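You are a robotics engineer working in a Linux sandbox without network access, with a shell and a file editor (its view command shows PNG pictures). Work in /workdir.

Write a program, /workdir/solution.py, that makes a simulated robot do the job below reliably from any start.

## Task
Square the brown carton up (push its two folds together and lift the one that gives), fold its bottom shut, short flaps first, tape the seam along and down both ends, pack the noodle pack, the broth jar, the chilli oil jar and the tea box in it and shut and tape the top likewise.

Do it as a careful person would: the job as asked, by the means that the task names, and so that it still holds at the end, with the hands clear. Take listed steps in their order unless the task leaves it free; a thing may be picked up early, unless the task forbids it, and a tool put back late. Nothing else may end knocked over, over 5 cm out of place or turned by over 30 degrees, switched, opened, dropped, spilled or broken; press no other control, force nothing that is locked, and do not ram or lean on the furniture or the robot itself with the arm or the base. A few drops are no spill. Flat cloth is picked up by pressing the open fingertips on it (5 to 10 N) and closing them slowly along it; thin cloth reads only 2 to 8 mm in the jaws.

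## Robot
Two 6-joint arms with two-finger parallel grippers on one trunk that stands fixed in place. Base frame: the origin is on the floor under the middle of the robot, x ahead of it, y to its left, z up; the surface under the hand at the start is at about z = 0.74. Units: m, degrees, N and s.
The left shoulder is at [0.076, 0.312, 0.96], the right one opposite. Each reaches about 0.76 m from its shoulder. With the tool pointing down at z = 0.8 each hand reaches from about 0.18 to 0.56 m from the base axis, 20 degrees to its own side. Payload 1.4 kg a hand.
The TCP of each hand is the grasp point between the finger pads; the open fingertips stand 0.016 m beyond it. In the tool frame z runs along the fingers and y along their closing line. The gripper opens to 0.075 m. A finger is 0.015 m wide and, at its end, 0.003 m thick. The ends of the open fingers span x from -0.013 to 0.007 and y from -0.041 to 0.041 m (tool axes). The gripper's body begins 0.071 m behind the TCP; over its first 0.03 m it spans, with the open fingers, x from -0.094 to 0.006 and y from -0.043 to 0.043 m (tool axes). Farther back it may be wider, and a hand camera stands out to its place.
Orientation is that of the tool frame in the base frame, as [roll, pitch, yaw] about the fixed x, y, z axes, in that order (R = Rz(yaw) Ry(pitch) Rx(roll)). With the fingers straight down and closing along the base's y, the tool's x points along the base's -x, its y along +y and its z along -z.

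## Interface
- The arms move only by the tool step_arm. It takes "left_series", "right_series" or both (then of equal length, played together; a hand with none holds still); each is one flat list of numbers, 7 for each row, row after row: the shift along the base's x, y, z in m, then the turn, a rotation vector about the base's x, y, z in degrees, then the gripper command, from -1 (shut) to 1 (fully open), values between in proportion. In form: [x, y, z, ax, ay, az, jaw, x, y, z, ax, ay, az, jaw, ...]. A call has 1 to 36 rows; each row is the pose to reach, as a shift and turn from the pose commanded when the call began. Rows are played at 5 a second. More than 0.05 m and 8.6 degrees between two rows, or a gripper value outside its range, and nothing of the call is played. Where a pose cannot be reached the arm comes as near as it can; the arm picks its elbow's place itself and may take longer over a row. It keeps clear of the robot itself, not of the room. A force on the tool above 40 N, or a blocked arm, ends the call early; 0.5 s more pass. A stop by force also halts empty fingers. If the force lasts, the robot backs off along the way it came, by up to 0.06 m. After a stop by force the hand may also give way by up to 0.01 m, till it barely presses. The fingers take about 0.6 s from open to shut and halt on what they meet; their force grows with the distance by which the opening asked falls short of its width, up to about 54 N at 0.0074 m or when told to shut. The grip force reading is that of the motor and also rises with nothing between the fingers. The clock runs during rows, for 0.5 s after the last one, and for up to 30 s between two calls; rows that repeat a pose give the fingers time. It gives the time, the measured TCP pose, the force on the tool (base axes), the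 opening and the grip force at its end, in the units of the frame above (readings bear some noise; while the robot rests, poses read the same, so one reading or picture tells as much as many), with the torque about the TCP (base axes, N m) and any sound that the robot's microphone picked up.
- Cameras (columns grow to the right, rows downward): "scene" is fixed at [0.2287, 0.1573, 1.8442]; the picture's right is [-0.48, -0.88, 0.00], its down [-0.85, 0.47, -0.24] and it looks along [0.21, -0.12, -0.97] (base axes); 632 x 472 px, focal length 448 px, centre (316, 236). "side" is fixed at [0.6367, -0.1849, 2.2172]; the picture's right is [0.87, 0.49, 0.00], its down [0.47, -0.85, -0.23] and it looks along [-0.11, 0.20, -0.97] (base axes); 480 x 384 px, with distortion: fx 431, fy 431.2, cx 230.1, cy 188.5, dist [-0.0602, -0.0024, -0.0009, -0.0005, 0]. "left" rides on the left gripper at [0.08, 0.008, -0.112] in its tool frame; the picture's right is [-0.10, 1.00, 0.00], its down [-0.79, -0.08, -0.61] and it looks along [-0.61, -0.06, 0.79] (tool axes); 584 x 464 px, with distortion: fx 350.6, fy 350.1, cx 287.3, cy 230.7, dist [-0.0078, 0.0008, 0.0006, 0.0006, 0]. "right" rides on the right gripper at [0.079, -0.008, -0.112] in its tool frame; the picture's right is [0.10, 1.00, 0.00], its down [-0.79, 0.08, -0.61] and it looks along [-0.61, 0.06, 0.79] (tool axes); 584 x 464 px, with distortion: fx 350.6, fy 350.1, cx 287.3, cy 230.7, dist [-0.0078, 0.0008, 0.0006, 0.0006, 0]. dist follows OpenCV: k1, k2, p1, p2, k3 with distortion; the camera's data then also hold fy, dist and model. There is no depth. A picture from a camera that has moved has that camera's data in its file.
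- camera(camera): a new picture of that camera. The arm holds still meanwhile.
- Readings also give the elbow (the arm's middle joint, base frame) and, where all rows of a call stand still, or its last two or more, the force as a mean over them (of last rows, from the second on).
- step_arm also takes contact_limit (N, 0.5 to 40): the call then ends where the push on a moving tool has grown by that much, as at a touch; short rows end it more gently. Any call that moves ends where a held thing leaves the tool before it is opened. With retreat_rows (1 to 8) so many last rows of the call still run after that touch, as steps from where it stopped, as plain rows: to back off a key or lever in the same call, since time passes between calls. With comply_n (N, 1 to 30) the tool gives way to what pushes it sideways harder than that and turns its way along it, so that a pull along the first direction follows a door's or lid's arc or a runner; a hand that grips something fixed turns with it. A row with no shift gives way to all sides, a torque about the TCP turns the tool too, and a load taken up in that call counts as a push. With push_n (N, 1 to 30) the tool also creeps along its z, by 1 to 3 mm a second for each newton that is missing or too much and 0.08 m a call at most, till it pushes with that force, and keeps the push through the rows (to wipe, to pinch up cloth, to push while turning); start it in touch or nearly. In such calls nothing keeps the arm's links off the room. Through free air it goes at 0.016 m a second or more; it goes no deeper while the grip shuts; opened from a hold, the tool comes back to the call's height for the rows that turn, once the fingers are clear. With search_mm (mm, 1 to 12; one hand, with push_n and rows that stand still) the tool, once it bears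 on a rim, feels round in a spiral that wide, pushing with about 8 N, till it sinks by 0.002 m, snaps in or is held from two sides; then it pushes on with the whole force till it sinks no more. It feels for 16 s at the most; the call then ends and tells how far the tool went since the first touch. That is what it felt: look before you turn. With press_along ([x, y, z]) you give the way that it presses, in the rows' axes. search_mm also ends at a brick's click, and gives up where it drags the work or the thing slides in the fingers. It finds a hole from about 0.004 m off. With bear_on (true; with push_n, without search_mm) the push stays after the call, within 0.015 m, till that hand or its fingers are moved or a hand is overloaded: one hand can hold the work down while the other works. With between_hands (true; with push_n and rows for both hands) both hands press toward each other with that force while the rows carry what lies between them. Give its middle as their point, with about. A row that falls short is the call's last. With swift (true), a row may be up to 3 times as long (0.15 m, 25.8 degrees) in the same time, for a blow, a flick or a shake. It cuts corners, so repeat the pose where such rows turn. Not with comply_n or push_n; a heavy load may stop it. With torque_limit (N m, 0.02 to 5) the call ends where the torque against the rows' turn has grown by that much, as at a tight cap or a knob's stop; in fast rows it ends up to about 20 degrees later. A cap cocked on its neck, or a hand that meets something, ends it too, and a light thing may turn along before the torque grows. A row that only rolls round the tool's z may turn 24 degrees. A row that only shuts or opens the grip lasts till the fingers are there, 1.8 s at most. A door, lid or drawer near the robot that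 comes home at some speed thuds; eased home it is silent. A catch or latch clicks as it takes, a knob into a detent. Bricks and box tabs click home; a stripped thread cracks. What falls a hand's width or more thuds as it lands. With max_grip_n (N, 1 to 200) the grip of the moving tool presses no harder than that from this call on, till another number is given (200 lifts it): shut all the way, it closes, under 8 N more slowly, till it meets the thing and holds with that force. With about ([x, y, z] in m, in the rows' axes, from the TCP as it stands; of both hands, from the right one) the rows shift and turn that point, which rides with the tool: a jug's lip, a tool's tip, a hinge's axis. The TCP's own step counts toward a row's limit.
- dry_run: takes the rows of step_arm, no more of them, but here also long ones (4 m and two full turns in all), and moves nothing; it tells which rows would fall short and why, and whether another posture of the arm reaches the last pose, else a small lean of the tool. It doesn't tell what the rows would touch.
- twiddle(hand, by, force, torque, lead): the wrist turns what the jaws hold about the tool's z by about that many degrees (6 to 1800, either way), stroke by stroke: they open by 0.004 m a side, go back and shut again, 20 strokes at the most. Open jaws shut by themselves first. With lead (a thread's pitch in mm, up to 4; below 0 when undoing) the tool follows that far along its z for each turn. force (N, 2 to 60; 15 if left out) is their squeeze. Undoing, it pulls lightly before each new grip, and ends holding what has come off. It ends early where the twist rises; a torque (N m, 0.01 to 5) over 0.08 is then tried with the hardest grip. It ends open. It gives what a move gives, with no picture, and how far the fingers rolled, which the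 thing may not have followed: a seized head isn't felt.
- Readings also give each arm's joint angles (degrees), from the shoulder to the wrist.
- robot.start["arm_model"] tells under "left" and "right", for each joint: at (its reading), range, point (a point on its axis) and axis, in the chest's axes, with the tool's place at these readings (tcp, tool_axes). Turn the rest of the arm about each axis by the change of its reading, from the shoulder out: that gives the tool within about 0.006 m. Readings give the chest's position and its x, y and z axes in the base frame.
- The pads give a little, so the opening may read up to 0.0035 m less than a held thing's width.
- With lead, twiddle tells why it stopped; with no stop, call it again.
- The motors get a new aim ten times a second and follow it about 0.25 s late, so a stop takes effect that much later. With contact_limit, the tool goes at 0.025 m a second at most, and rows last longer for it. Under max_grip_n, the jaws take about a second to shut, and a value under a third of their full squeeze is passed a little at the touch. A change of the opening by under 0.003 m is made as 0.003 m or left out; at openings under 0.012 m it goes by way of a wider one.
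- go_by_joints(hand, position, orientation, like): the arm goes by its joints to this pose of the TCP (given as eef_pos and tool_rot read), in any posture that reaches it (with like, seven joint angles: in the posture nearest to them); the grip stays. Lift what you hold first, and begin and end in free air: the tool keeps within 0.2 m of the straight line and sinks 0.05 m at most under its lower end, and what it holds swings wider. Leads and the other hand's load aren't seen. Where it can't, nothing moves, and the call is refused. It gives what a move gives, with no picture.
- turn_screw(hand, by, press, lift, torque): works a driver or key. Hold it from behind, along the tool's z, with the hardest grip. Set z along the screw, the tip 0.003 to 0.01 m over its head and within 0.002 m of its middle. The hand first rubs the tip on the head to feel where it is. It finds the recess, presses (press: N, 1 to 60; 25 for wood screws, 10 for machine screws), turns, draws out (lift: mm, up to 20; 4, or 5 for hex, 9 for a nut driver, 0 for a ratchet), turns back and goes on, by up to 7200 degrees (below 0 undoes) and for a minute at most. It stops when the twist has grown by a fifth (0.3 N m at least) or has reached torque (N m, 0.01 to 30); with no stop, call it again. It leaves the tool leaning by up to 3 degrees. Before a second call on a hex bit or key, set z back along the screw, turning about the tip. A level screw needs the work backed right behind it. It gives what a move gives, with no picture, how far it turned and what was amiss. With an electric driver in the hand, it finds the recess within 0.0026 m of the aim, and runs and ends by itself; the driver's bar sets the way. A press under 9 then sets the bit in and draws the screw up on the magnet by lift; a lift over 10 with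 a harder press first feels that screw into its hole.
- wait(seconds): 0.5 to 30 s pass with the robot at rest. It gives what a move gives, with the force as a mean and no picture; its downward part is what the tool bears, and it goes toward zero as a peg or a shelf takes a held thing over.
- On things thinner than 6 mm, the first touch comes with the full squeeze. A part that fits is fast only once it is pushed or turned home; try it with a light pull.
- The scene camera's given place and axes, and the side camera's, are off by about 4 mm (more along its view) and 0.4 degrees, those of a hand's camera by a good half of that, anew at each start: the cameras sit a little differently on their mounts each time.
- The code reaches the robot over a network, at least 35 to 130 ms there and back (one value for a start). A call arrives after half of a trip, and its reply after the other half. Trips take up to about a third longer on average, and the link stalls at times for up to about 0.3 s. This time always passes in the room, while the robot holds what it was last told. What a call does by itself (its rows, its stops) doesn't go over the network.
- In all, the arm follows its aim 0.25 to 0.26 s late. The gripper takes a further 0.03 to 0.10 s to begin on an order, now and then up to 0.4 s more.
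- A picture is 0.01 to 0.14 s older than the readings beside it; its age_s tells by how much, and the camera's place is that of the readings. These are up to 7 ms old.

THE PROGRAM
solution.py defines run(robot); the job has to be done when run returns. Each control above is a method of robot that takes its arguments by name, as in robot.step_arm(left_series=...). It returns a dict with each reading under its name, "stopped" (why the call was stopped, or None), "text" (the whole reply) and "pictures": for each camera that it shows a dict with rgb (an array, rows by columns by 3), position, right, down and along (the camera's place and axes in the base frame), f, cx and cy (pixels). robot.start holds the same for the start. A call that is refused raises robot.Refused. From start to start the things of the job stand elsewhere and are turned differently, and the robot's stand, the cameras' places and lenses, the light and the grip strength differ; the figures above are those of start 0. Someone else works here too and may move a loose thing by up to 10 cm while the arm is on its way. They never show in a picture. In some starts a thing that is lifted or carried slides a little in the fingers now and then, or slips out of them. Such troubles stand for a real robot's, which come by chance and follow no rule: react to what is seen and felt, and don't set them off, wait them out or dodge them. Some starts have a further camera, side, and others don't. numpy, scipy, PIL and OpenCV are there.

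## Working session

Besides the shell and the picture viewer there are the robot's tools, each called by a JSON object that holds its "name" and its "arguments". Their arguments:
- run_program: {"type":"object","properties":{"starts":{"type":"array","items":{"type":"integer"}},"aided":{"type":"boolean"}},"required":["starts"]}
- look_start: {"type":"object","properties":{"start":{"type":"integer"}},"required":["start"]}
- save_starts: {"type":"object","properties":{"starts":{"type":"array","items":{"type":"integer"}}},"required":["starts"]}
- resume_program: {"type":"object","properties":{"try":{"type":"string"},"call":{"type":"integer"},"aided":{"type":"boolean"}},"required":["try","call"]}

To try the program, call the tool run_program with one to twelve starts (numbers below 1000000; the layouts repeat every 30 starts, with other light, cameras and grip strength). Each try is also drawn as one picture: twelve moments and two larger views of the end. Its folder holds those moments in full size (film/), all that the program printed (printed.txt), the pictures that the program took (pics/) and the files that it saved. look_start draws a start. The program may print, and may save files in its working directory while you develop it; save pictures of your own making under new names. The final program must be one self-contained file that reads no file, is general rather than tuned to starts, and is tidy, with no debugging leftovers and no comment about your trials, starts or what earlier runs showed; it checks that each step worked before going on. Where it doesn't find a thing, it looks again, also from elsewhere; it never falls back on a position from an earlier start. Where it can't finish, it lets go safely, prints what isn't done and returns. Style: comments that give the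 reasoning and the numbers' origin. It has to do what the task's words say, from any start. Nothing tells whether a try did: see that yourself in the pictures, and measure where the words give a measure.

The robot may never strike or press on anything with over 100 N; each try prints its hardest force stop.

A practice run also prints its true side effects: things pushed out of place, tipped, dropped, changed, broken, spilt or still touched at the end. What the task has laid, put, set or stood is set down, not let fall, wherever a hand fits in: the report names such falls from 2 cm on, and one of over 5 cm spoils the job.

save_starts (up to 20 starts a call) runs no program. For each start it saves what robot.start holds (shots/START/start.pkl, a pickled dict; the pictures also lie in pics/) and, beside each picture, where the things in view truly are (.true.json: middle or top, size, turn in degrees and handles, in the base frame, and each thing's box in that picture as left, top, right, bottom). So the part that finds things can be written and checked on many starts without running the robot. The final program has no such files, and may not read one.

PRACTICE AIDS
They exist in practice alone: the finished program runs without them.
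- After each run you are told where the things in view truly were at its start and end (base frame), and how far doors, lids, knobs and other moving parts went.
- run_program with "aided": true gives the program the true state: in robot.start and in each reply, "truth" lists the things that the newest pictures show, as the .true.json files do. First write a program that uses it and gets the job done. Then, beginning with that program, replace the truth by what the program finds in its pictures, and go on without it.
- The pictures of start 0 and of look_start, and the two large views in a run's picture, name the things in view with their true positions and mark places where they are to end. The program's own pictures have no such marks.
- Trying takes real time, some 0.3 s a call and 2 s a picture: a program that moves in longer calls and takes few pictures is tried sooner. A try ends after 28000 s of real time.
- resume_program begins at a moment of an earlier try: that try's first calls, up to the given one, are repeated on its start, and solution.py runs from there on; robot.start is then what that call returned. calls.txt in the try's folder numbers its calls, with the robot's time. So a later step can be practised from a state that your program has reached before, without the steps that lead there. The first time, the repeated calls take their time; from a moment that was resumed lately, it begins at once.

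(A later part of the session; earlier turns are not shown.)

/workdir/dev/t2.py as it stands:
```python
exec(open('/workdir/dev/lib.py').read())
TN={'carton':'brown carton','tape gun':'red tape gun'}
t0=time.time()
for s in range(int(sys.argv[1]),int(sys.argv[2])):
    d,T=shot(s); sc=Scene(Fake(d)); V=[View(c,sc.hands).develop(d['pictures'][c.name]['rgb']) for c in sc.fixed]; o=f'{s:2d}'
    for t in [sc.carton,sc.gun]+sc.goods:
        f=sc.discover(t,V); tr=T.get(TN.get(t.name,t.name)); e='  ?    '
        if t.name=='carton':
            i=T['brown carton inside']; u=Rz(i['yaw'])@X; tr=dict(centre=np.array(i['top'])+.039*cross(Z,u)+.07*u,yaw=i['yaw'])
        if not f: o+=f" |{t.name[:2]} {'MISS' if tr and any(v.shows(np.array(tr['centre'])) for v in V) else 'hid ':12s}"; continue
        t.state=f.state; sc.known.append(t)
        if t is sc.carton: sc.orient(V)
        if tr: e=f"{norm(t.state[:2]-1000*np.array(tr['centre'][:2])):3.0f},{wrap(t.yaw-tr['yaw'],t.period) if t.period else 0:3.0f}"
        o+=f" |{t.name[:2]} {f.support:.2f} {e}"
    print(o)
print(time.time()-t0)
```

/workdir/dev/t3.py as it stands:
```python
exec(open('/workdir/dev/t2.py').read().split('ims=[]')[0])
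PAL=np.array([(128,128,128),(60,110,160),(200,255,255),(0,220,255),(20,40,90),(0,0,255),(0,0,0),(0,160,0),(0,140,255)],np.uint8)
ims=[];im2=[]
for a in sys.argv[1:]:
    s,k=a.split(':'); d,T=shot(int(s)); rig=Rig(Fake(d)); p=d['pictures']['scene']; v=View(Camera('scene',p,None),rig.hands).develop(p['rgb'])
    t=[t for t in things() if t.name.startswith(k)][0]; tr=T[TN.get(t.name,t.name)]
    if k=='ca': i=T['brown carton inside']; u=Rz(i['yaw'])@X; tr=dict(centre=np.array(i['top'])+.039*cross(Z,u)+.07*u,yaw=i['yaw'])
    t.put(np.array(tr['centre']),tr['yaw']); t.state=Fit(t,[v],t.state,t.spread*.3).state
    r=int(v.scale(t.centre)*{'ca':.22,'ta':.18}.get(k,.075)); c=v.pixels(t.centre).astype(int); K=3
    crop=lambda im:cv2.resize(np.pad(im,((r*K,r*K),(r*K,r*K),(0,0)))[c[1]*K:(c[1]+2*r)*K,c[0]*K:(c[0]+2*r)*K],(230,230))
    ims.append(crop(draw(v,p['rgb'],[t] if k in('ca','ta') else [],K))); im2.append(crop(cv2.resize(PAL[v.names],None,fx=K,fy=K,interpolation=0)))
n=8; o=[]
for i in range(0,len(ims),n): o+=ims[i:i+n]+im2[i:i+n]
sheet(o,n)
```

```bash
cd /workdir; cat runs/065_start0/notes.txt | cut -c1-170; ls old; cat old/tl.py old/t3.py old/t11.py old/f5.py
```

```text
[-3.3 -3.2  0.6] [-2.3  0.2 -7.4] [ 2.2  3.6 -0.3] [ 2.  -1.3 -1.4]  87 in [0.481, -0.039, 0.897] -37.0 fb=14 lb=99 rb=99
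[-3.4 -2.8  2. ] [-2.1  0.9 -7. ] [ 1.8  3.6 -1. ] [ 2.5 -0.3  1.3]  87 in [0.481, -0.039, 0.897] -37.0 fb=28 lb=99 rb=99
[-3.5 -2.4  3.3] [-2.1  1.2 -6.5] [ 1.5  3.4 -1.5] [ 0.6 -0.4 -0.5]  87 in [0.481, -0.038, 0.896] -37.0 fb=42 lb=99 rb=99
[-3.5 -2.2  4.4] [-2.   1.2 -5.9] [ 2.   4.1 -3.2] [-0.6 -1.7  1.8]  87 in [0.481, -0.038, 0.896] -37.0 fb=54 lb=99 rb=99
16:5/4 31:5/4 45:5/4 57:6/6
[-2.9 -3.8 -0.3] [-2.2  0.6 -3.9] [ 2.6  3.  -3.3] [-4.5 -1.1 -5.2]  87 in [0.478, -0.041, 0.897] -37.0 bb=9 fb=39 lb=99 rb=99
[-3.1 -5.  -1.2] [ 3.3  6.2 -1.7] [ 2.8  3.2 -2.6] [-3.8 -2.6 -5.6]  87 in [0.478, -0.043, 0.897] -37.0 bb=11 fb=40 ft=3 lb=99 rb=99
[-3.5 -5.8 -2.1] [ 5.4  6.5 -1.7] [ 3.   3.5 -2. ] [-3.7 -2.8 -5.6]  87 in [0.478, -0.044, 0.896] -38.0 bb=12 fb=40 ft=4 lb=99 rb=99
[-3.7 -6.5 -3.1] [ 5.1  6.  -1.6] [ 3.3  3.9 -1.6] [-3.9 -3.  -5.4]  87 in [0.478, -0.045, 0.896] -38.0 bb=14 fb=40 ft=4 lb=99 rb=99
[-3.8 -7.1 -4.4] [ 5.2  6.4 -1. ] [ 3.7  4.3 -1.1] [-3.7 -3.  -5.4]  87 in [0.478, -0.045, 0.896] -38.0 bb=15 fb=40 ft=4 lb=99 rb=99
[-3.8 -7.  -5.3] [ 4.   4.4 -2.2] [ 4.   4.8 -0.7] [-3.5 -2.9 -5.1]  87 in [0.478, -0.045, 0.896] -38.0 bb=21 fb=40 ft=4 lb=99 rb=99
[-3.8 -6.2 -6. ] [ 2.4  2.4 -2.6] [ 4.2  5.1 -0.2] [-3.2 -2.7 -4.9]  87 in [0.478, -0.045, 0.896] -38.0 bb=33 fb=40 ft=4 lb=99 rb=99
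[-3.7 -5.  -6.2] [ 1.   1.2 -4. ] [4.1 5.  0.3] [-1.2 -0.7 -2.5]  87 in [0.478, -0.044, 0.896] -38.0 bb=49 fb=41 ft=3 lb=99 rb=99
[-4.1 -3.3 -5.4] [ 0.6  1.3 -6.3] [3.7 4.5 0.7] [1.3 1.1 0.6]  87 in [0.478, -0.044, 0.896] -38.0 bb=73 fb=41 ft=3 lb=99 rb=99
[-3.5 -2.9 -6.3] [ 0.5  2.3 -0.5] [3.1 4.  0.7] [3.  2.  3.1]  87 in [0.478, -0.044, 0.896] -38.0 bb=91 fb=40 ft=3 lb=99 rb=99
12:5/5 15:6/5 17:7/5 20:8/5 22:9/6 28:10/6 37:9/7 53:9/6 73:8/6 87:8/5
[ 2.6  1.1 -1.6] [-7.8  5.9 -0.4]  90 in [0.476, -0.039, 0.896] -38.0 bb=91 bt=3 fb=44 lb=99 rb=99
[ 4.2  0.  -3. ] [-10.    8.4   3.4]  93 in [0.484, -0.039, 0.896] -38.0 bb=91 bt=7 fb=52 lb=99 rb=99
[ 4.7 -0.5 -4.7] [-2.6  4.1  5. ]  93 in [0.485, -0.039, 0.896] -37.0 bb=91 bt=7 fb=63 lb=99 rb=99
[ 3.4 -1.5 -4.6] [4.9 0.6 0.7]  93 in [0.485, -0.039, 0.896] -37.0 bb=91 bt=6 fb=78 lb=99 rb=99
[ 2.4 -1.8 -4.9] [ 5.2 -1.3  2.1]  93 in [0.484, -0.04, 0.896] -37.0 bb=91 bt=6 fb=87 lb=99 rb=99
44:3 56:5 66:7 80:6 88:6
a_geom.py
b_motion.py
c1.py
dev.py
e1.py
e2.py
e3.py
e4.py
e5.py
f1.py
f2.py
f3.py
f4.py
f5.py
kin.py
lib0.py
r1.py
r10.py
r2.py
r3.py
r4.py
r5.py
r6.py
r7.py
r8.py
r9.py
t1.py
t10.py
t11.py
t2.py
t3.py
t4.py
t5.py
t6.py
t7.py
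t8.py
t9.py
tl.py
x1.py
x2.py
x3.py
x4.py
ROLLER=vec(.141,-.05,0); GRIP=vec(-.05,-.0174,.004)
def lean(out,lam,cam=None,extra=0*Z):
    return tool(-Z-np.tan(np.radians(lam))*out-extra,out if cam is None else cam)
def gun_axes(d,phi):
    gx=-Z*cosd(phi)-d*sind(phi); gz=np.cross(Z,d); return np.column_stack([gx,np.cross(gz,gx),gz])
def gun(rig):
    g=T_(rig)['red tape gun']; return np.array(g['centre']),g['yaw'],g['tilt']
def ang(rig):
    t=truth(rig,None); return ' '.join(f"{''.join(w[0] for w in k.split())}={v['now']:.0f}" for k,v in sorted(t.items()) if 'now' in v and ('bottom' in k and 'left' not in k and 'right' not in k))
def box(rig):
    t=truth(rig,None); i=t.get('inside'); b=t.get('brown carton')
    return f"box {i and i['top']} {i and i['yaw']} tilt {b and b['tilt']} {ang(rig)}"
def gunerr(rig,T):
    R=rig.right; p,A=R.tcp; G=A@T.T; c=p-G@GRIP; t=truth(rig,None).get('red tape gun')
    return '' if t is None else f"gun err {np.round((np.array(t['centre'])-c)*1000).astype(int)} yaw {t['yaw']} vs {heading(G[:,0]):.0f} tilt {t['tilt']} vs {np.degrees(np.arccos(G[2,2])):.0f}"
def main(rig, extra):
    L,R=rig.left,rig.right
    KNOWN['red tape gun']=dict(centre=[.588,-.437,.769],yaw=-8,tilt=0); T_(rig,'scene'); C,d=boxpose(rig); n=np.cross(d,Z); c,yaw,_=gun(rig); G=Rz(yaw)
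    T=tool(vec(sind(10),0,-cosd(10)),-X); R.point=TCP
    p=c+G@GRIP
    R.go(To(vec(.3,-.3,.98),Ry(-20)@DOWN,by_joints=True,jaw=1),To(p+.08*Z,G@T)); rig.settle(R); R.go(To(p,speed=.08)); rig.settle(R); R.go(To(jaw=-1),rest=1,max_grip_n=200)
    R.load=(4.3,T.T@(vec(.012,-.005,.005)-GRIP))
    G2=Rz(-95); p2=vec(.40,-.40,p[2])
    R.go(To(p+.05*Z,speed=.08),To(p2+.05*Z,G2@T),To(p2,speed=.05)); R.load=(0,TCP); R.go(To(jaw=1),rest=.8); R.go(To(p2+.1*Z))
    KNOWN['red tape gun']=dict(centre=p2-G2@GRIP,yaw=-95,tilt=-1); T_(rig,'right'); c,yaw,tl=gun(rig); print(c,yaw,tl); G=Rz(yaw)
    T=tool(vec(sind(15),0,-cosd(15)),X); p=c+G@GRIP
    R.go(To(p+.1*Z,G@T,by_joints=True,spin=60)); rig.settle(R); R.go(To(p,speed=.08)); rig.settle(R); R.go(To(jaw=-1),rest=1)
    R.load=(4.3,T.T@(vec(.012,-.005,.005)-GRIP)); R.go(To(p+.15*Z,speed=.08))
    R.point=T.T@(ROLLER-GRIP)
    R.go(To(C-.19*d+.02*Z,gun_axes(d,0)@T,by_joints=True),To(C-.16*d-.05*Z)); rig.settle(R); show(rig,'gun',R); truth(rig); print(gunerr(rig,T))
    checkpoint(rig,'gun',(C,d,T))
    RL=lean(d,40); A=C+.03*d
    L.go(To(A+.075*Z,RL,jaw=opening(.05))); rig.settle(L)
    L.go(To(A+.035*Z,speed=.05),To(A+.004*Z,push=-12*Z,jaw=opening(.03),speed=.04),rest=.6); show(rig,'hold',L); print(box(rig))
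    L.go(To(A+.004*Z,push=-16*Z),rest=.6); show(rig,'hold',L); print(box(rig))
    rig.picture('left'); rig.picture('right'); truth(rig); checkpoint(rig,'hold',(C,d,T))
def main(rig, extra):
    L,R=rig.left,rig.right; C,d,T=extra; n=np.cross(d,Z); ez=.007; C0=C; C=C+.013*n
    P=lambda s,z:C+s*d+z*Z
    def rep(tag='',full=False):
        a=R.at-C; f=R.force; t=rig.reading['text']; print(f"{tag}{a@d*1e3:.0f},{a@n*1e3:.0f},{a[2]*1e3:.0f} F{f@d:.1f},{f[2]:.1f}"+' R'*t.count(' rip')+' SNAP'*('snap' in t),end='\n' if full else '|')
    rip=lambda:' rip' in rig.reading['text']
    R.go(To(P(-.15,-.048))); rig.settle(R); rig.picture('left')
    for F in (1,2,3,4,5):
        R.go(To(P(-.141+.0014*F,-.048),push=F*d,speed=.03),rest=.6); rep('wall ')
        if rip(): break
    F+=.5; s0=(R.at-C)@d
    for z in (-.028,-.008): R.go(To(P(s0,z),push=F*d,speed=.03),rest=0); rep()
    s0=(R.at-C)@d
    while z<.025:
        z+=.005; R.go(To(P(s0,z),speed=.03),rest=0); rep()
        if (R.at-C)@d>s0+.003: break
    p=R.at; p-=n*((p-C)@n)
    R.go(To(p,push=4*d-3*Z,time=.4),rest=.2); rep('n ')
    R.go(To(p,push=0*Z,time=.4),To(p+.009*Z-.002*d,time=.4),To(p+.009*Z+.014*d,time=.6),To(p+.004*Z+.014*d,push=-6*Z+d),rest=.2); rep('land ',1)
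    if R.at[2]<C[2]: return
    s=(R.at-C)@d; z=.0145
    R.go(To(P(s+.012,z),speed=.03),rest=0); rep('t ')
    p=R.aim; R.go(To(p,push=0*Z),To(p+.008*Z,time=.4),To(p+.008*Z+.028*d,speed=.03),To(p+.028*d,push=-7*Z),rest=.2); rep('jump ')
    rig.picture('left')
    B=C0+.05*n; RL=lean(n,40,d,.7*d)
    L.go(To(push=0*Z),To(L.aim+.03*Z,speed=.05),To(B+.03*Z,RL,jaw=-1),To(B+.002*Z,speed=.04),To(push=-18*Z),rest=.2); print(box(rig))
    for s in np.arange(-.03,.1,.03):
        phi=np.interp(s,(-.06,.09),(3,62)); R.go(To(P(s,z+phi*.00013),gun_axes(d,phi)@T,speed=.04),rest=0); rep('t ')
    rep('',1); checkpoint(rig,'top',(C,d,T))
    z0=R.at[2]-C[2]
    while s<.15:
        s+=.006; R.go(To(P(s,z0),push=-5*Z,speed=.03),rest=0); rep('e ')
        if R.at[2]-C[2]<z0-.005: break
    s1=.125; R.go(To(R.at,push=0*Z,time=.4),To(P(s1+.006,z0-.022)),To(P(s1-.008,z0-.022),push=-5*d),rest=.2); rep('under ',1)
    s1=(R.at-C)@d
    for z in (-.045,-.07): R.go(To(P(s1,z0+z),speed=.03),rest=0); rep('d ')
    for phi in (50,44,38,32):
        R.go(To(R=gun_axes(d,phi)@T,spin=20),rest=.2); rep(f'phi{phi} ')
        if 'snap' in rig.reading['text']: break
    R.go(To(push=0*Z),To(R.at+.03*d,speed=.03),To(R.at+.03*d+.1*Z),To(vec(.42,-.3,.97),gun_axes(Rz(-20)@d,50)@T)); rep('off',1)
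    L.go(To(push=0*Z),To(L.aim+.05*Z+.03*d))
    s,p,Rt=lookat('left',vec(.40,.06,1.14),C-.03*d); L.go(To(p+Rt@TIP,Rt,jaw=1,by_joints=True)); rig.picture('left'); rig.picture('scene'); print(box(rig))
    checkpoint(rig,'cut',(C0,d,T))
QUIET[:]=['out of reach']
def clasp(h,rho,tau=74):
    return tool(-sind(tau)*SIDE[h.side]*Y-cosd(tau)*Z,Ry(rho)@-X)
def up(rig):
    t=truth(rig,None); a=[v['axis'] for k,v in t.items() if k in('left wall','right wall')]; b=t.get('brown carton'); i=t.get('inside')
    return f"up {a and a[0]} wall {b and b['centre']} inside {i and (i['top'],i['yaw'])}"
def main(rig, extra):
    L,R=H=rig.left,rig.right; c,T=extra; out={h:SIDE[h.side]*Y for h in H}; F=7
    p0=vec(.494-.008,-.053,.832)
    rig.go({h:[To(h.aim+.08*Z+.03*out[h])] for h in H})
    rig.go({h:[To(p0+out[h]*.17+.07*Z,clasp(h,-90,72),by_joints=True),To(p0+out[h]*.145,jaw=-1)] for h in H}); rig.settle(*H)
    rig.go({h:[To(p0+out[h]*.113,speed=.04),To(push=-F*out[h])] for h in H},rest=.4); show(rig,'clasp'); truth(rig); print(up(rig))
    for c,r,tau in ((vec(.47,-.04,.885),-80,72),(vec(.44,-.02,.89),-45,74),(vec(.42,0,.89),0,74),(vec(.40,0,.885),45,74),(vec(.37,0,.865),90,72),(vec(.35,0,.808),90,65)):
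        rig.go({h:[To(c+out[h]*.113,clasp(h,r,tau),speed=.06,spin=30)] for h in H},rest=0); print(r,up(rig))
    show(rig,'down'); truth(rig)
    rig.go({h:[To(push=0*Z),To(c+out[h]*.15,speed=.04)] for h in H}); print(up(rig))
    rig.go({h:[To(h.aim+.14*Z+.03*SIDE[h.side]*Y),To(vec(.3,.33*SIDE[h.side],1.0),Ry(-15)@DOWN,by_joints=True)] for h in H})
    truth(rig); print(up(rig)); st(rig); checkpoint(rig,'upright',T)
```

```bash
cd /workdir; cat src/g_handle.py
```

```text
# ---------------------------------------------------------------- picking and placing

# The gun in its own axes: the roller, its centre of weight, and the handle just behind the roll.
ROLLER, GUN_WEIGHT, HANDLE = vec(0.141, -0.05, 0), vec(0.012, -0.005, 0.005), vec(-0.05, -0.0174, 0.004)


def compose(a, b):
    return a[0] + a[1] @ b[0], a[1] @ b[1]


def inverse(a):
    return -a[1].T @ a[0], a[1].T


class Grasp:
    """A pose of the TCP in a thing's axes, with the width between the jaws there."""

    def __init__(self, p, R, width, spare=0.03):
        self.pose, self.width, self.open = (p, R), width, min(0.075, width + spare)


def grasps(thing):
    """The ways to take a thing by two of its sides, the steepest first."""
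    if thing.name == 'tape gun':
        return [Grasp(HANDLE - back * X, tool(Ry(-tilt) @ -Z, side * X), 0.022) for back in (0, 0.025)
                for tilt in (10, 15, 25, 35, 42) for side in (-1, 1)]
    found = []
    for tilt in sorted(range(-165, 181, 15), key=abs) + [22, -22, 38, -38, 52, -52]:
        fingers = Ry(-tilt) @ -Z
        # The TCP goes 18 mm in from where the fingers' line enters the thing.
        depth = (thing.size / 2 / np.maximum(abs(fingers), 1e-6)).min() - 0.018
        found += [Grasp(-depth * fingers, tool(fingers, side * cross(fingers, Y)), thing.size[1]) for side in (1, -1)]
    # At the end of its reach the hand lies so flat that only a grip near the top keeps the camera up.
    edge = vec(-0.008 if not thing.period else 0.018 - thing.size[0] / 2, 0, thing.size[2] / 2 - 0.01)
    return found + [Grasp(edge, tool(Ry(-tilt) @ -Z, -X), thing.size[1]) for tilt in (45, 50, 55, 59, 62)]


def alike(thing, pose, askew=(0,)):
    """The poses in which a thing looks the same as in a given one, or is askew by some degrees."""
    return [(pose[0], Rz(b) @ pose[1] @ Rz(a)) for a in np.arange(0, 360, thing.period or 10) for b in askew]


def ease(room, pose, grasp, touching=False):
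    """Degrees of slack with which a hand takes a thing at a pose, comes and goes; 0 if it cannot."""
    p, R = compose(pose, grasp.pose)
    if R[2, 2] > -0.4 or abs(R[2, 1]) > 0.3:
        return 0
    joints = []
    for there in (p, p - 0.05 * R[:, 2], p + 0.03 * Z):
        joints.append(room.hand.solve(there, R))
        if slack(joints[-1]) < (4 if there is p else -4):
            return 0
    if not touching and any((room.gaps(q, grasp.open) < (0.008, 0.03, 0.005)).any() for q in joints[:2]):
        return 0
    return slack(joints[0])


def easiest(room, poses, grasp):
    return max(((ease(room, pose, grasp), pose) for pose in poses), key=lambda e: e[0])


def places(scene, thing, side, avoid=()):
    """Free upright poses on one side of the table, within the bounds that the stand leaves."""
    solids = [Solid(p) for p in scene.parts(thing)]
    for x, y in itertools.product(np.arange(0.28, 0.68, 0.02), side * np.arange(0.2, 0.5, 0.02)):
        for yaw in np.arange(0, thing.period or 1, 10):
            pose = vec(x, y, TABLE + thing.size[2] / 2), Rz(yaw)
            points = placed([thing.dots], *pose)[0]
            low, high = points.min(0), points.max(0)
            if (low[0] > 0.245 and high[0] < 0.69 and low[1] > scene.sides[0] + 0.01 and high[1] < scene.sides[1] - 0.01
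                    and all(s.gap(points, 0) > 0.003 for s in avoid)
                    and all(s.gap(points, 0) > 0.03 for s in solids if (s.low < high + 0.03).all() and (s.high > low - 0.03).all())):
                yield pose


def beyond(thing):
    """The leaflet is at least this far, if a hand keeps to the robot's side of a thing."""
    return max(0.66, np.vstack(thing.parts())[:, 0].max() + 0.03)


def plan_move(scene, hand, thing, goals):
    """For the first of some goals that can be reached: the pose taken, the grasp, the pose left."""
    room, starts = scene.room(hand, thing, back=beyond(thing)), []
    # Where no square grip is in reach, the shutting jaws turn a packet toward themselves.
    for askew in [(0,)] + [(-a, a) for a in (10, 20, 28) if thing.period in (90, 180)]:
        starts = starts or [(grasp, pose) for grasp in grasps(thing)
                            for merit, pose in [easiest(room, alike(thing, thing.pose(), askew), grasp)] if merit]
    for goal in goals if starts else ():
        for grasp, start in starts:
            merit, end = easiest(room, alike(thing, goal), grasp)
            if merit:
                return start, grasp, end
    return None


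def plan_staging(scene, hand, thing, wanted, near, area):
    """A move to a place outside an area and near a point, where the thing can be taken as wanted."""
    room = scene.room(hand, thing)
    spots = sorted(places(scene, thing, hand.sign, area), key=lambda pose: norm(pose[0][:2] - near))
    return plan_move(scene, hand, thing, (spot for spot in spots if not wanted
                                          or any(easiest(room, alike(thing, spot), g)[0] > 12 for g in wanted)))


def pick(scene, hand, thing, pose, grasp):
    """Take a thing and lift it; False if it has to be planned anew, because it was not there."""
    hand.point = TCP
    p, R = compose(pose, grasp.pose)
    scene.reach({hand: (p - 0.05 * R[:, 2], R)}, jaw=opening(0.075 if thing.size[1] < 0.06 else grasp.open),
                back=beyond(thing))
    # A last look from close by tells where it is against the fingers, and whether it was moved.
    before, yaw = thing.centre, thing.yaw
    fit = scene.follow(thing, [scene.shoot(scene.cameras[hand.side], thing)], thing.spread)
    if fit.good:
        thing.state = fit.state
    else:
        scene.locate(thing)
    turned = wrap(thing.yaw - yaw, thing.period) if thing.period else 0
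    if norm(thing.centre - before) > 0.015 or abs(turned) > 10:
        return False
    pose = thing.centre, Rz(turned) @ pose[1]
    p, R = compose(pose, grasp.pose)
    hand.go(To(p - 0.04 * R[:, 2], R, jaw=opening(grasp.open)), To(p, speed=0.08))
    scene.rig.settle(hand)
    # The gun needs the hardest grip against its overhang; packets and jars need little.
    hand.go(To(jaw=-1, time=1.0), rest=0.4, max_grip_n=200 if thing is scene.gun else 12)
    if not grasp.width - 0.012 < hand.width < grasp.width + 0.005:
        hand.go(To(jaw=opening(grasp.open), time=0.8), To(p - 0.05 * R[:, 2]))
        return False
    # Shutting centres the thing between the jaws.
    centre, axes = compose(inverse(hand.tcp), pose)
    nominal = inverse(grasp.pose)
    thing.grip = vec(centre[0], nominal[0][1], centre[2]), nominal[1]
    hand.held = thing
    hand.load = thing.weight, compose(thing.grip, (GUN_WEIGHT if thing is scene.gun else TCP, np.eye(3)))[0]
    hand.go(To(p + 0.03 * Z, speed=0.06))
    if not hand.holds:
        raise Slipped
    return True


def forget_load(hand):
    if hand.held:
        hand.held.grip = None
    hand.held, hand.load = None, (0.0, TCP)


def release(scene, hand, pose, width):
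    """Set down what the hand holds, just below it, and open the jaws to a width."""
    thing, (p, R) = hand.held, compose(pose, inverse(hand.held.grip))
    hand.go(To(p + 0.006 * Z, R, speed=0.06), To(p, push=-1.5 * Z, speed=0.03), rest=0.4)
    if not hand.holds:
        raise Slipped
    thing.rest = np.eye(3)
    thing.put(pose[0], heading(pose[1][:, 0]))
    forget_load(hand)
    hand.go(To(hand.at, push=0 * Z, time=0.4), To(jaw=opening(width), time=0.6), rest=0.4)


def put_down(scene, hand, pose, grasp, back=0.66):
    hand.point = TCP
    p, R = compose(pose, inverse(hand.held.grip))
    scene.reach({hand: (p + 0.03 * Z, R)}, back=back)
    release(scene, hand, pose, grasp.open)
    hand.go(To(p - 0.05 * R[:, 2] + 0.01 * Z, speed=0.1))


def retrying(scene, hand, thing, step):
    """Repeat a step with a thing until it says that it is done; find the thing anew after a mishap."""
    for _ in range(8):
        try:
            if step():
                return
        except (Slipped, Lost):
            forget_load(hand)
            hand.point = TCP
            hand.go(To(hand.aim + 0.03 * Z, push=0 * Z, jaw=1))
            scene.rest(hand)
            scene.find([thing], [scene.shoot(c) for c in scene.fixed + [scene.cameras[hand.side]]], [hand])
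    raise Stuck(f'the {thing.name} cannot be handled')


def carry_out(scene, hand, thing, plan):
    start, grasp, end = plan
    back = beyond(thing)
    if not pick(scene, hand, thing, start, grasp):
        return False
    put_down(scene, hand, end, grasp, back=max(back, placed([thing.dots], *end)[0][:, 0].max() + 0.03))
    return True


def plan_pick(scene, hand, thing, wanted):
    room = scene.room(hand, thing, back=beyond(thing))
    return next(((pose, grasp) for grasp in wanted
                 for merit, pose in [easiest(room, alike(thing, thing.pose()), grasp)] if merit), None)


def take(scene, hand, thing, wanted, near, area=()):
    """Get a thing into the hand in a wanted grasp, setting it down near a point first if need be."""
    plan = plan_pick(scene, hand, thing, wanted)
    if plan:
        return pick(scene, hand, thing, *plan)
    plan = plan_staging(scene, hand, thing, wanted, near, area)
    if not plan:
        raise Stuck(f'the {thing.name} is out of reach')
    carry_out(scene, hand, thing, plan)
    return False


def hand_for(scene, thing):
    """The packets stand on the left, the jars and the gun on the right."""
    return scene.left if thing.period in (90, 180) else scene.right


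def work_area(scene):
    """Where carton and hands will go: squared and turned over, swung round, taped, and pulled in."""
    carton, heights = scene.carton, (0.6, 0.9)
    area = [block((0.18, 0.56), (-0.365, 0.365), heights), drum(*FLAT_AT[:2], heights, 0.47),
            drum(0.6, -0.125, heights, 0.2), drum(*TAPE_AT[:2], heights, 0.34)]
    if carton.state[SHEAR] < 20:
        corners = np.vstack(carton.parts()) - carton.centre
        area.append(np.vstack([level(c, z) + 1.1 * corners for c in (carton.centre, FLAT_AT) for z in heights]))
    return [Solid(part) for part in area]


def packing_grasps(thing):
    """From above and shallow, so that the hand fits into the carton; packets with a lean for reach."""
    return [Grasp((thing.size[2] / 2 - 0.005) * Z, tool(Ry(-tilt) @ -Z, -X), thing.size[1])
            for tilt in {0: (0, 4), 90: (5, 10), 180: (10, 15)}[thing.period]]


def plan_aside(scene, thing, area):
    hand = hand_for(scene, thing)
    if thing is scene.gun:
        return plan_staging(scene, hand, thing, [], vec(0.42, -0.45), area)
    # Best is a place near the robot, from which it can later be taken from straight above.
    near = vec(0.3, 0.45 * hand.sign)
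    return (plan_staging(scene, hand, thing, packing_grasps(thing), near, area)
            or plan_staging(scene, hand, thing, [], near, area))


def clear_away(scene):
    """Move the things that stand where the carton will be worked on to the sides."""
    area = work_area(scene)

    def in_the_way(thing):
        return any(s.gap(placed([thing.dots], *thing.pose())[0], 0) < -0.008 for s in area)
    for _ in range(12):
        things = sorted(filter(in_the_way, scene.goods), key=lambda t: t.centre[0])
        things = [scene.gun] * in_the_way(scene.gun) + things
        if not things:
            return
        thing = next((t for t in things if plan_aside(scene, t, area)), None)
        if not thing:
            raise Stuck(f'there is no room for the {things[0].name}')

        def step():
            plan = plan_aside(scene, thing, area)
            return not plan or carry_out(scene, hand_for(scene, thing), thing, plan)
        retrying(scene, hand_for(scene, thing), thing, step)
    raise Stuck('the table cannot be cleared')
```

```bash
cd /workdir; cat src/f_scene.py; sed -n 1,191p src/c_shapes.py
```

```text
# ---------------------------------------------------------------- the scene


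class Scene:
    """The things on the table, the cameras that find them, and the arms' ways between them."""

    def __init__(self, robot):
        self.rig = Rig(robot)
        self.hands = self.left, self.right = self.rig.hands
        self.cameras = {name: Camera(name, picture, getattr(self.rig, name, None))
                        for name, picture in robot.start['pictures'].items()}
        self.fixed = [c for c in self.cameras.values() if not c.hand]
        self.carton, self.gun = Carton(), tape_gun()
        self.goods = [packet('noodle pack', (0.115, 0.05, 0.042), 'cream', 180, 0.8),
                      jar('broth jar', 0.052, 0.066, 'brown', 'gold', 1.2),
                      jar('chilli oil jar', 0.044, 0.058, 'red', 'black', 0.9),
                      packet('tea box', (0.048, 0.048, 0.06), 'green', 90, 0.5)]
        self.known = []             # the things whose place is known
        self.sides = [-0.55, 0.55]  # no wall is nearer than the robot's stand needs
        self.rng = np.random.default_rng(0)

    def parts(self, *but):
        return [p for t in self.known if t not in but and t.grip is None for p in t.parts()]

    def other(self, hand):
        return self.right if hand is self.left else self.left

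    def room(self, hand, *but, alone=False, back=0.66):
        return Room(hand, self.parts(*but), None if alone else self.other(hand), self.sides, back)

    def note(self, thing, state):
        """Take in where a thing was found. The table reaches on beyond it."""
        thing.state = state
        self.known += [] if thing in self.known else [thing]
        y = np.vstack(thing.parts())[:, 1]
        self.sides = [min(self.sides[0], y.min() - 0.07), max(self.sides[1], y.max() + 0.07)]

    # ---- travelling

    def travel(self, goals, jaw=None, but=(), **options):
        """Swing hands through free air to joint angles, together if they keep to their sides."""
        def stops(hand, route):
            widths = [] if jaw is None else [To(jaw=jaw, time=0.2)]
            # The arm cuts corners, so it halts at each.
            return widths + [s for q in route for s in (To(q=q, speed=0.22, spin=60), To(q=q, time=0.2))]

        def plan(hand, alone=False):
            width = max(hand.width, 0 if jaw is None else (jaw + 1) * 0.0375)
            return self.room(hand, *but, alone=alone, **options).route(hand.q, goals[hand], width)

        def inmost(hand, route):
            swept = [q for a, b in zip([hand.q] + route, route) for q in np.linspace(a, b, 5)]
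            return min((hand.sign * p[:, 1] - r).min() for p, r in (body(hand, q, hand.width) for q in swept))
        for _ in range(2 * len(goals)):
            routes = {h: plan(h, True) for h in goals} if len(goals) == 2 else {}
            if not routes or None in routes.values() or sum(inmost(h, r) for h, r in routes.items()) < 0.05:
                routes = next(({h: r} for h, r in ((h, plan(h)) for h in goals) if r), None)
            if not routes:
                raise Stuck(f'there is no clear way for the {next(iter(goals)).side} arm')
            starts = {h: h.q for h in routes}
            done = self.rig.go({h: stops(h, r) for h, r in routes.items()})
            if any(h.held and not h.holds for h in routes):
                raise Slipped
            if done:
                goals = {h: q for h, q in goals.items() if h not in routes}
            elif self.rig.reading['stopped']:
                self.rig.go({h: [To(q=h.q + (q - h.q) * min(1, 0.04 / (stride(q, h.q) + 1e-6)))] for h, q in starts.items()})
                break
            if not goals:
                return
        raise Stuck('something is in the way of an arm')

    def reach(self, poses, **options):
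        """Bring hands' working points to poses through free air."""
        self.travel({h: h.joints(*pose) for h, pose in poses.items()}, **options)
        self.rig.settle(*poses)

    def rest(self, *hands, **options):
        self.travel({h: resting(h) for h in hands or self.hands}, **options)

    # ---- looking

    def shoot(self, camera, thing=None):
        picture = self.rig.robot.camera(camera=camera.name)['pictures'][camera.name]
        view = View(camera, self.hands, camera.joints(picture) if camera.hand else None)
        view.hide(self.parts())
        view.develop(picture['rgb'])
        view.hide(self.parts(thing))
        return view

    def glance(self, thing, count=2):
        """Pictures from the cameras that should show the most of a thing's outline."""
        shares = {}
        for camera in self.cameras.values():
            view = View(camera, self.hands)
            view.hide(self.parts(thing))
            shares[camera] = view.worth(thing)
        best = sorted(shares, key=shares.get, reverse=True)[:count]
        return [self.shoot(c, thing) for c in best if c is best[0] or shares[c] > 0.3 * shares[best[0]]]

    def peek(self, hand, target, thing, distances):
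        """A picture of a place from a hand's camera that is brought there, or None."""
        options = viewpoints(self.room(hand), target, distances, 12, self.rng)
        for q in sorted(options, key=lambda q: stride(q, hand.q))[:4]:
            try:
                self.travel({hand: q})
            except Stuck:
                continue
            return self.shoot(self.cameras[hand.side], thing)
        return None

    def follow(self, thing, views, spread):
        """The best fit at a thing's last place or within the 10 cm that someone may move it."""
        fit = Fit(thing, views, thing.state, spread)
        if fit.good and fit.support > 0.8:
            return fit
        yaws = thing.yaw + np.arange(-45, 46, 7.5) if thing.period else [0]
        score, state = search(thing, views, thing.state, 0.13, yaws)
        moved = Fit(thing, views, state, spread)
        return moved if score > 0.2 and moved.good and (moved.count > fit.count or not fit.good) else fit

    def discover(self, thing, views):
        """The best fit of a thing anywhere on the table, or None."""
        best, merit = None, 0.15
        for view in views:
            view.hide(self.parts(thing))
        for place in blobs(thing, views, 5):
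            state = np.r_[1000 * place, 0 if thing.state is None else thing.state[2:]]
            centre = thing.pose(state)[0]
            near = sorted((v for v in views if v.shows(centre)), key=lambda v: -v.worth(thing, state))[:3]
            if not near:
                continue
            _, state = search(thing, near, state, 0.02 + 0.4 * thing.size[0], np.arange(0, thing.period or 1, 15))
            score, state = search(thing, near, state, 0.03, state[2] + np.arange(-10, 11, 5) * bool(thing.period))
            if score > merit:
                fit = Fit(thing, near, state, thing.spread)
                if fit.good and score * fit.support > merit:
                    best, merit = fit, score * fit.support
        return best

    def locate(self, thing, spread=None, free=()):
        """See where a thing is now; if need be, the free hands go and look. Gives the fit."""
        spread = thing.spread if spread is None else spread
        views = self.glance(thing)
        for attempt in range(4):
            fit = self.follow(thing, views, spread)
            if fit.good:
                thing.state = fit.state
                return fit
            if not free:
                break
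            hand = sorted(free, key=lambda h: -h.sign * thing.centre[1])[attempt // 2 % len(free)]
            view = self.peek(hand, thing.centre, thing, (0.26 + thing.size[0] / 2, 0.45))
            views = ([view] if view else []) + [self.shoot(c, thing) for c in self.fixed[:1]]
        raise Lost(f'the {thing.name} is not to be seen')

    def find(self, things, views, free):
        """Look for things all over the table: in given views, then with the free hands' cameras."""
        places = [vec(x, y, TABLE) for x, y in ((0.5, -0.38), (0.5, 0.33), (0.48, 0), (0.68, -0.2),
                                                (0.68, 0.2), (0.33, -0.3), (0.33, 0.3), (0.55, -0.5))]
        self.known = [t for t in self.known if t not in things]
        while True:
            for thing in things:
                fit = thing not in self.known and self.discover(thing, views)
                if fit:
                    self.note(thing, fit.state)
            missing = [t.name for t in things if t not in self.known]
            if not missing:
                return
            if not places:
                raise Stuck('not found: ' + ', '.join(missing))
            place = min(places, key=lambda p: sum(v.shows(p) for v in views))
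            places = [p for p in places if p is not place]
            view = self.peek(max(free, key=lambda h: h.sign * place[1]), place, None, (0.35, 0.5))
            views = views + [self.shoot(c) for c in self.fixed[:1]] + ([view] if view else [])

    def survey(self):
        """Find the flat carton, calibrate arms and cameras on it, then find the other things."""
        carton = self.carton
        self.rest(jaw=1)
        for _ in range(3):
            views = [self.shoot(c) for c in self.fixed]
            self.find([carton], views, self.hands)
            self.orient(views)
            for thing in [self.gun] + self.goods:       # known things are left out of its outline
                fit = thing not in self.known and self.discover(thing, views)
                if fit:
                    self.note(thing, fit.state)
            for view in views:
                view.hide(self.parts(carton))
            before = Fit(carton, views, carton.state, carton.spread)
            for hand in self.hands:
                views += self.circle(hand)
            after = self.follow(carton, [self.shoot(c, carton) for c in self.fixed], carton.spread)
            if before.good and norm(after.state[:3] - before.state[:3]) > 4:
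                continue                                # someone moved it meanwhile
            shares = calibrate(carton, views)
            if np.median(shares) > 0.6:
                self.orient(views)
                self.find([self.gun] + self.goods, views + [self.shoot(c) for c in self.fixed], self.hands)
                return
        raise Stuck('the cameras do not agree on where the carton is')

    def circle(self, hand, count=8):
        """Pictures of the carton from arm postures that differ as much as they can."""
        options = np.array(viewpoints(self.room(hand), self.carton.centre, (0.3, 0.5), 150, self.rng))
        chosen, views = [hand.q], []
        for _ in range(count):
            apart = cdist(options / options.std(0), np.array(chosen) / options.std(0)).min(1)
            chosen.append(options[apart.argmax()])
        chosen = chosen[1:]
        while chosen:
            q = chosen.pop(int(np.argmin([stride(q, hand.q) for q in chosen])))
            try:
                self.travel({hand: q})
            except Stuck:
                continue
            views.append(self.shoot(self.cameras[hand.side], self.carton))
        self.rest(hand)
        return views

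    def orient(self, views):
        """The flat carton's outline fits either way round; the dark slots between its flaps tell."""
        def darkness(state):
            p, R = self.carton.pose(state)
            # The upper layer is a short wall and then a long one; its slots lie between them.
            slots = block(((SHORT - LONG) / 2,), np.r_[-0.105:-0.05:12j, 0.05:0.105:12j], (CARD,))
            depths = []
            for view in views:
                at = view.pixels(p + (slots[:, None] + np.linspace(-0.016, 0.016, 17)[:, None] * X) @ R.T)
                columns, rows = np.moveaxis(np.round(at[view.inside(at).all(1)]).astype(int), -1, 0)
                light = view.colour[rows, columns, 2][(view.hidden[rows, columns] == 0).all(1)]
                depths += list(np.median(light, 1) - light.min(1))
            return np.mean(depths) if depths else 0
        self.carton.state = max((self.carton.state + np.r_[0, 0, a, np.zeros(9)] for a in (0, 180)), key=darkness)
        self.carton.state[2] = wrap(self.carton.yaw + 90) - 90


# ---------------------------------------------------------------- shapes

TABLE = 0.74
CORNERS = np.array(list(itertools.product((-0.5, 0.5), repeat=3)))


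def slab(centre, a, b, c):
    """The corners of a box with edges a, b and c."""
    return centre + CORNERS @ np.array([a, b, c])


def block(x, y, z):
    """The corners of a box between pairs of coordinates."""
    return np.array(list(itertools.product(x, y, z)), float)


def drum(x, y, z, diameter):
    """The corners of an upright 16-sided prism between a pair of heights."""
    r = diameter / 2 * 1.013        # gives the polygon the circle's area
    return np.array([[x + r * cosd(a), y + r * sind(a), h] for a in np.arange(16) * 22.5 for h in z])


def placed(parts, p, R):
    return [p + part @ R.T for part in parts]


def dots(parts, step):
    """Points all over convex parts, about a step apart, for clearances."""
    found = {}
    for part in parts:
        pairs = np.array(list(itertools.combinations(part, 2)))
        count = int(np.linalg.norm(pairs[:, 1] - pairs[:, 0], axis=1).max() / step) + 2
        for t in np.linspace(0, 1, count)[1:-1]:
            for p in pairs[:, 0] + t * (pairs[:, 1] - pairs[:, 0]):
                found.setdefault(tuple(np.round(p / step)), p)
    return np.vstack([*parts, *found.values()])


def gripper(width):
    """The hand's convex parts in the tool's axes: the fingers' four, its body, motor and camera.

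    Tips and body are as the robot's description gives them; the fingers' taper, the motor and
    the camera's stalk are as the pictures show them.
    """
    parts = []
    for s in (-1, 1):
        def cut(z, back, thick):
            return block((back, 0.007), (s * width / 2, s * (width / 2 + thick)), (z,))
        middle = cut(-0.022, -0.045, 0.015)
        parts += [np.vstack([cut(0.016, -0.013, 0.003), middle]),
                  np.vstack([middle, cut(-0.055, -0.094, 0.034), cut(-0.068, -0.094, 0.034)])]
    return parts + [block((-0.094, 0.006), (-0.043, 0.043), (-0.09, -0.06)),
                    block((-0.074, -0.014), (-0.03, 0.03), (-0.19, -0.09)),
                    block((-0.02, 0.08), (-0.012, 0.012), (-0.134, -0.118)),
                    block((0.07, 0.108), (-0.022, 0.022), (-0.14, -0.104))]


def limbs(side, q):
    """Balls (centres and radii) that cover the arm from the shoulder to the wrist."""
    points, axes, _, R = links(side, q)
    _, shoulder, elbow, wrist, centre, _ = points
    fore = unit(wrist - elbow)
    rise = elbow + 0.06 * fore + 0.045 * cross(fore, axes[2])       # the forearm is cranked
    chain = [(shoulder, elbow, 6, 0.05), (elbow, rise, 2, 0.05), (rise, wrist, 7, 0.04),
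             (wrist, centre, 2, 0.045), (centre - 0.05 * axes[4], centre + 0.05 * axes[4], 3, 0.04)]
    centres = np.vstack([np.linspace(a, b, n) for a, b, n, _ in chain])
    return centres, np.concatenate([np.full(n, r) for _, _, n, r in chain])


# ---------------------------------------------------------------- the things

# Colours against the grey table, as log(red/green), log(green/blue) and log brightness.
COLOUR = dict(table=(0, 0, -0.15), card=(0.24, 0.32, -0.3), cream=(0.12, 0.16, 0.2),
              gold=(0.2, 0.85, -0.2), brown=(0.45, 0.55, -0.9), red=(1.0, 0.1, -0.8),
              black=(0, 0, -1.5), green=(-0.3, 0.24, -0.7), orange=(0.43, 0.62, -0.3),
              glare=(0, 0, 0.6))
# Gloss pales a colour and shade deepens it; these shades go by the same names.
SHADES = list(COLOUR.items()) + [('green', (-0.12, 0.08, 0.1)), ('orange', (0.35, 0.5, 0)),
                                 ('red', (0.6, 0.05, -0.2))]


class Thing:
    """A rigid thing of convex parts. Its state is its place on the table (mm) and its heading."""

    def __init__(self, name, shape, size, period, weight):
        self.name, self.size, self.period, self.weight = name, vec(*size), period, weight
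        self.shape = [part for part, _ in shape]        # about the middle of the thing
        self.colours = [colour for _, colour in shape]
        self.rest = np.eye(3)                           # which side is up
        self.state = None
        self.spread = vec(40, 40, 20 * bool(period))    # what a fit may change of the state
        self.dots = dots(self.shape, 0.025) if shape else None
        self.grip = None                                # its pose in the hand that holds it

    @property
    def height(self):
        return abs(self.rest[2]) @ self.size

    def pose(self, state=None):
        x, y, yaw = (self.state if state is None else state)[:3]
        return vec(x / 1000, y / 1000, TABLE + self.height / 2), Rz(yaw) @ self.rest

    def parts(self, state=None):
        return placed(self.shape, *self.pose(state))

    @property
    def centre(self):
        return self.pose()[0]

    @property
    def yaw(self):
        return self.state[2]

    def put(self, p, yaw):
        self.state = np.r_[1000 * p[:2], yaw, self.state[3:] if self.state is not None else []]


def packet(name, size, colour, period, weight):
    return Thing(name, [(CORNERS * size, colour)], size, period, weight)


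def jar(name, diameter, height, glass, lid, weight):
    neck = height / 2 - 0.014
    shape = [(drum(0, 0, (0.003 - height / 2, neck - 0.003), diameter), glass),   # its foot is clear
             (drum(0, 0, (neck, height / 2), diameter * 0.89), lid)]
    return Thing(name, shape, (diameter, diameter, height), 0, weight)


def tape_gun():
    """The gun as it lies on its side plate: x toward its nose, the roller on the -y side."""
    shape = [(drum(0.038, 0.009, (-0.024, 0.024), 0.107), 'orange'),
             (drum(0.038, 0.009, (0.024, 0.026), 0.075), 'red'),
             (block((-0.153, -0.033), (-0.0284, -0.0064), (-0.018, 0.018)), 'red'),
             (drum(0.141, -0.05, (-0.026, 0.026), 0.022), None),
             (block((0.07, 0.145), (-0.055, 0.0), (-0.029, 0.024)), None),
             (block((-0.055, 0.145), (-0.05, 0.03), (-0.029, -0.026)), None)]
    return Thing('tape gun', shape, (0.307, 0.125, 0.058), 360, 4.3)


LONG, SHORT, FLAP, CARD = 0.22, 0.14, 0.07, 0.004
HINGE = (0.0455, 0.0415)            # of a long and a short flap, from the middle of the walls
HALF = (0.072, 0.112)               # of a long and a short wall, from the middle of the carton
SHEAR, BOTTOM, TOP = 3, 4, 8        # where the carton's state has its walls' angle and its flaps
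# The tube's axis points from its bottom to its top; lying, that is its frame's y.
POSTURE = {'lying': np.eye(3), 'bottom up': Rx(-90), 'upright': Rx(90)}


class Carton(Thing):
    """Four walls with a flap at each end, going round long, short, long, short.

    After place and heading its state holds the angle between the walls (0 is flat, 90 square)
    and the flaps' angles (0 is in line with the wall, 90 shut). Its place is the tube's middle.
    """

    def __init__(self):
        super().__init__('carton', [], (LONG, SHORT, 0), 360, 0.8)
        self.colours = ['card'] * 12
        self.posture = 'lying'
        self.state = np.r_[450, 0, -90, 2, np.zeros(8)]
        self.spread = np.r_[40, 40, 20, np.zeros(9)]

    def local(self, state):
        up = vec(cosd(state[SHEAR]), 0, sind(state[SHEAR]))
        inward = vec(-up[2], 0, up[0])
        walls = [(-SHORT / 2 * up - CARD / 2 * Z, X, Z), (LONG / 2 * X - CARD / 2 * inward, up, inward),
                 (SHORT / 2 * up + CARD / 2 * Z, X, -Z), (-LONG / 2 * X + CARD / 2 * inward, up, -inward)]
        parts = []
        for i, (middle, along, inside) in enumerate(walls):
            length, hinge = (LONG, SHORT)[i % 2], HINGE[i % 2]
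            parts.append(slab(middle, length * along, 2 * hinge * Y, CARD * inside))
            for end, angle in ((-Y, state[BOTTOM + i]), (Y, state[TOP + i])):
                out = end * cosd(angle) + inside * sind(angle)
                parts.append(slab(middle + hinge * end + FLAP / 2 * out, (length - 0.006) * along,
                                  FLAP * out, CARD * cross(along, out)))
        return np.array(parts)

    def pose(self, state=None):
        state = self.state if state is None else state
        R = Rz(state[2]) @ POSTURE[self.posture]
        return vec(state[0] / 1000, state[1] / 1000, TABLE - (self.local(state) @ R[2]).min()), R

    def parts(self, state=None):
        state = self.state if state is None else state
        parts = self.local(state) @ (Rz(state[2]) @ POSTURE[self.posture]).T
        return list(parts + vec(state[0] / 1000, state[1] / 1000, TABLE - parts[..., 2].min()))

    @property
    def height(self):
        return 2 * (self.centre[2] - TABLE)
```

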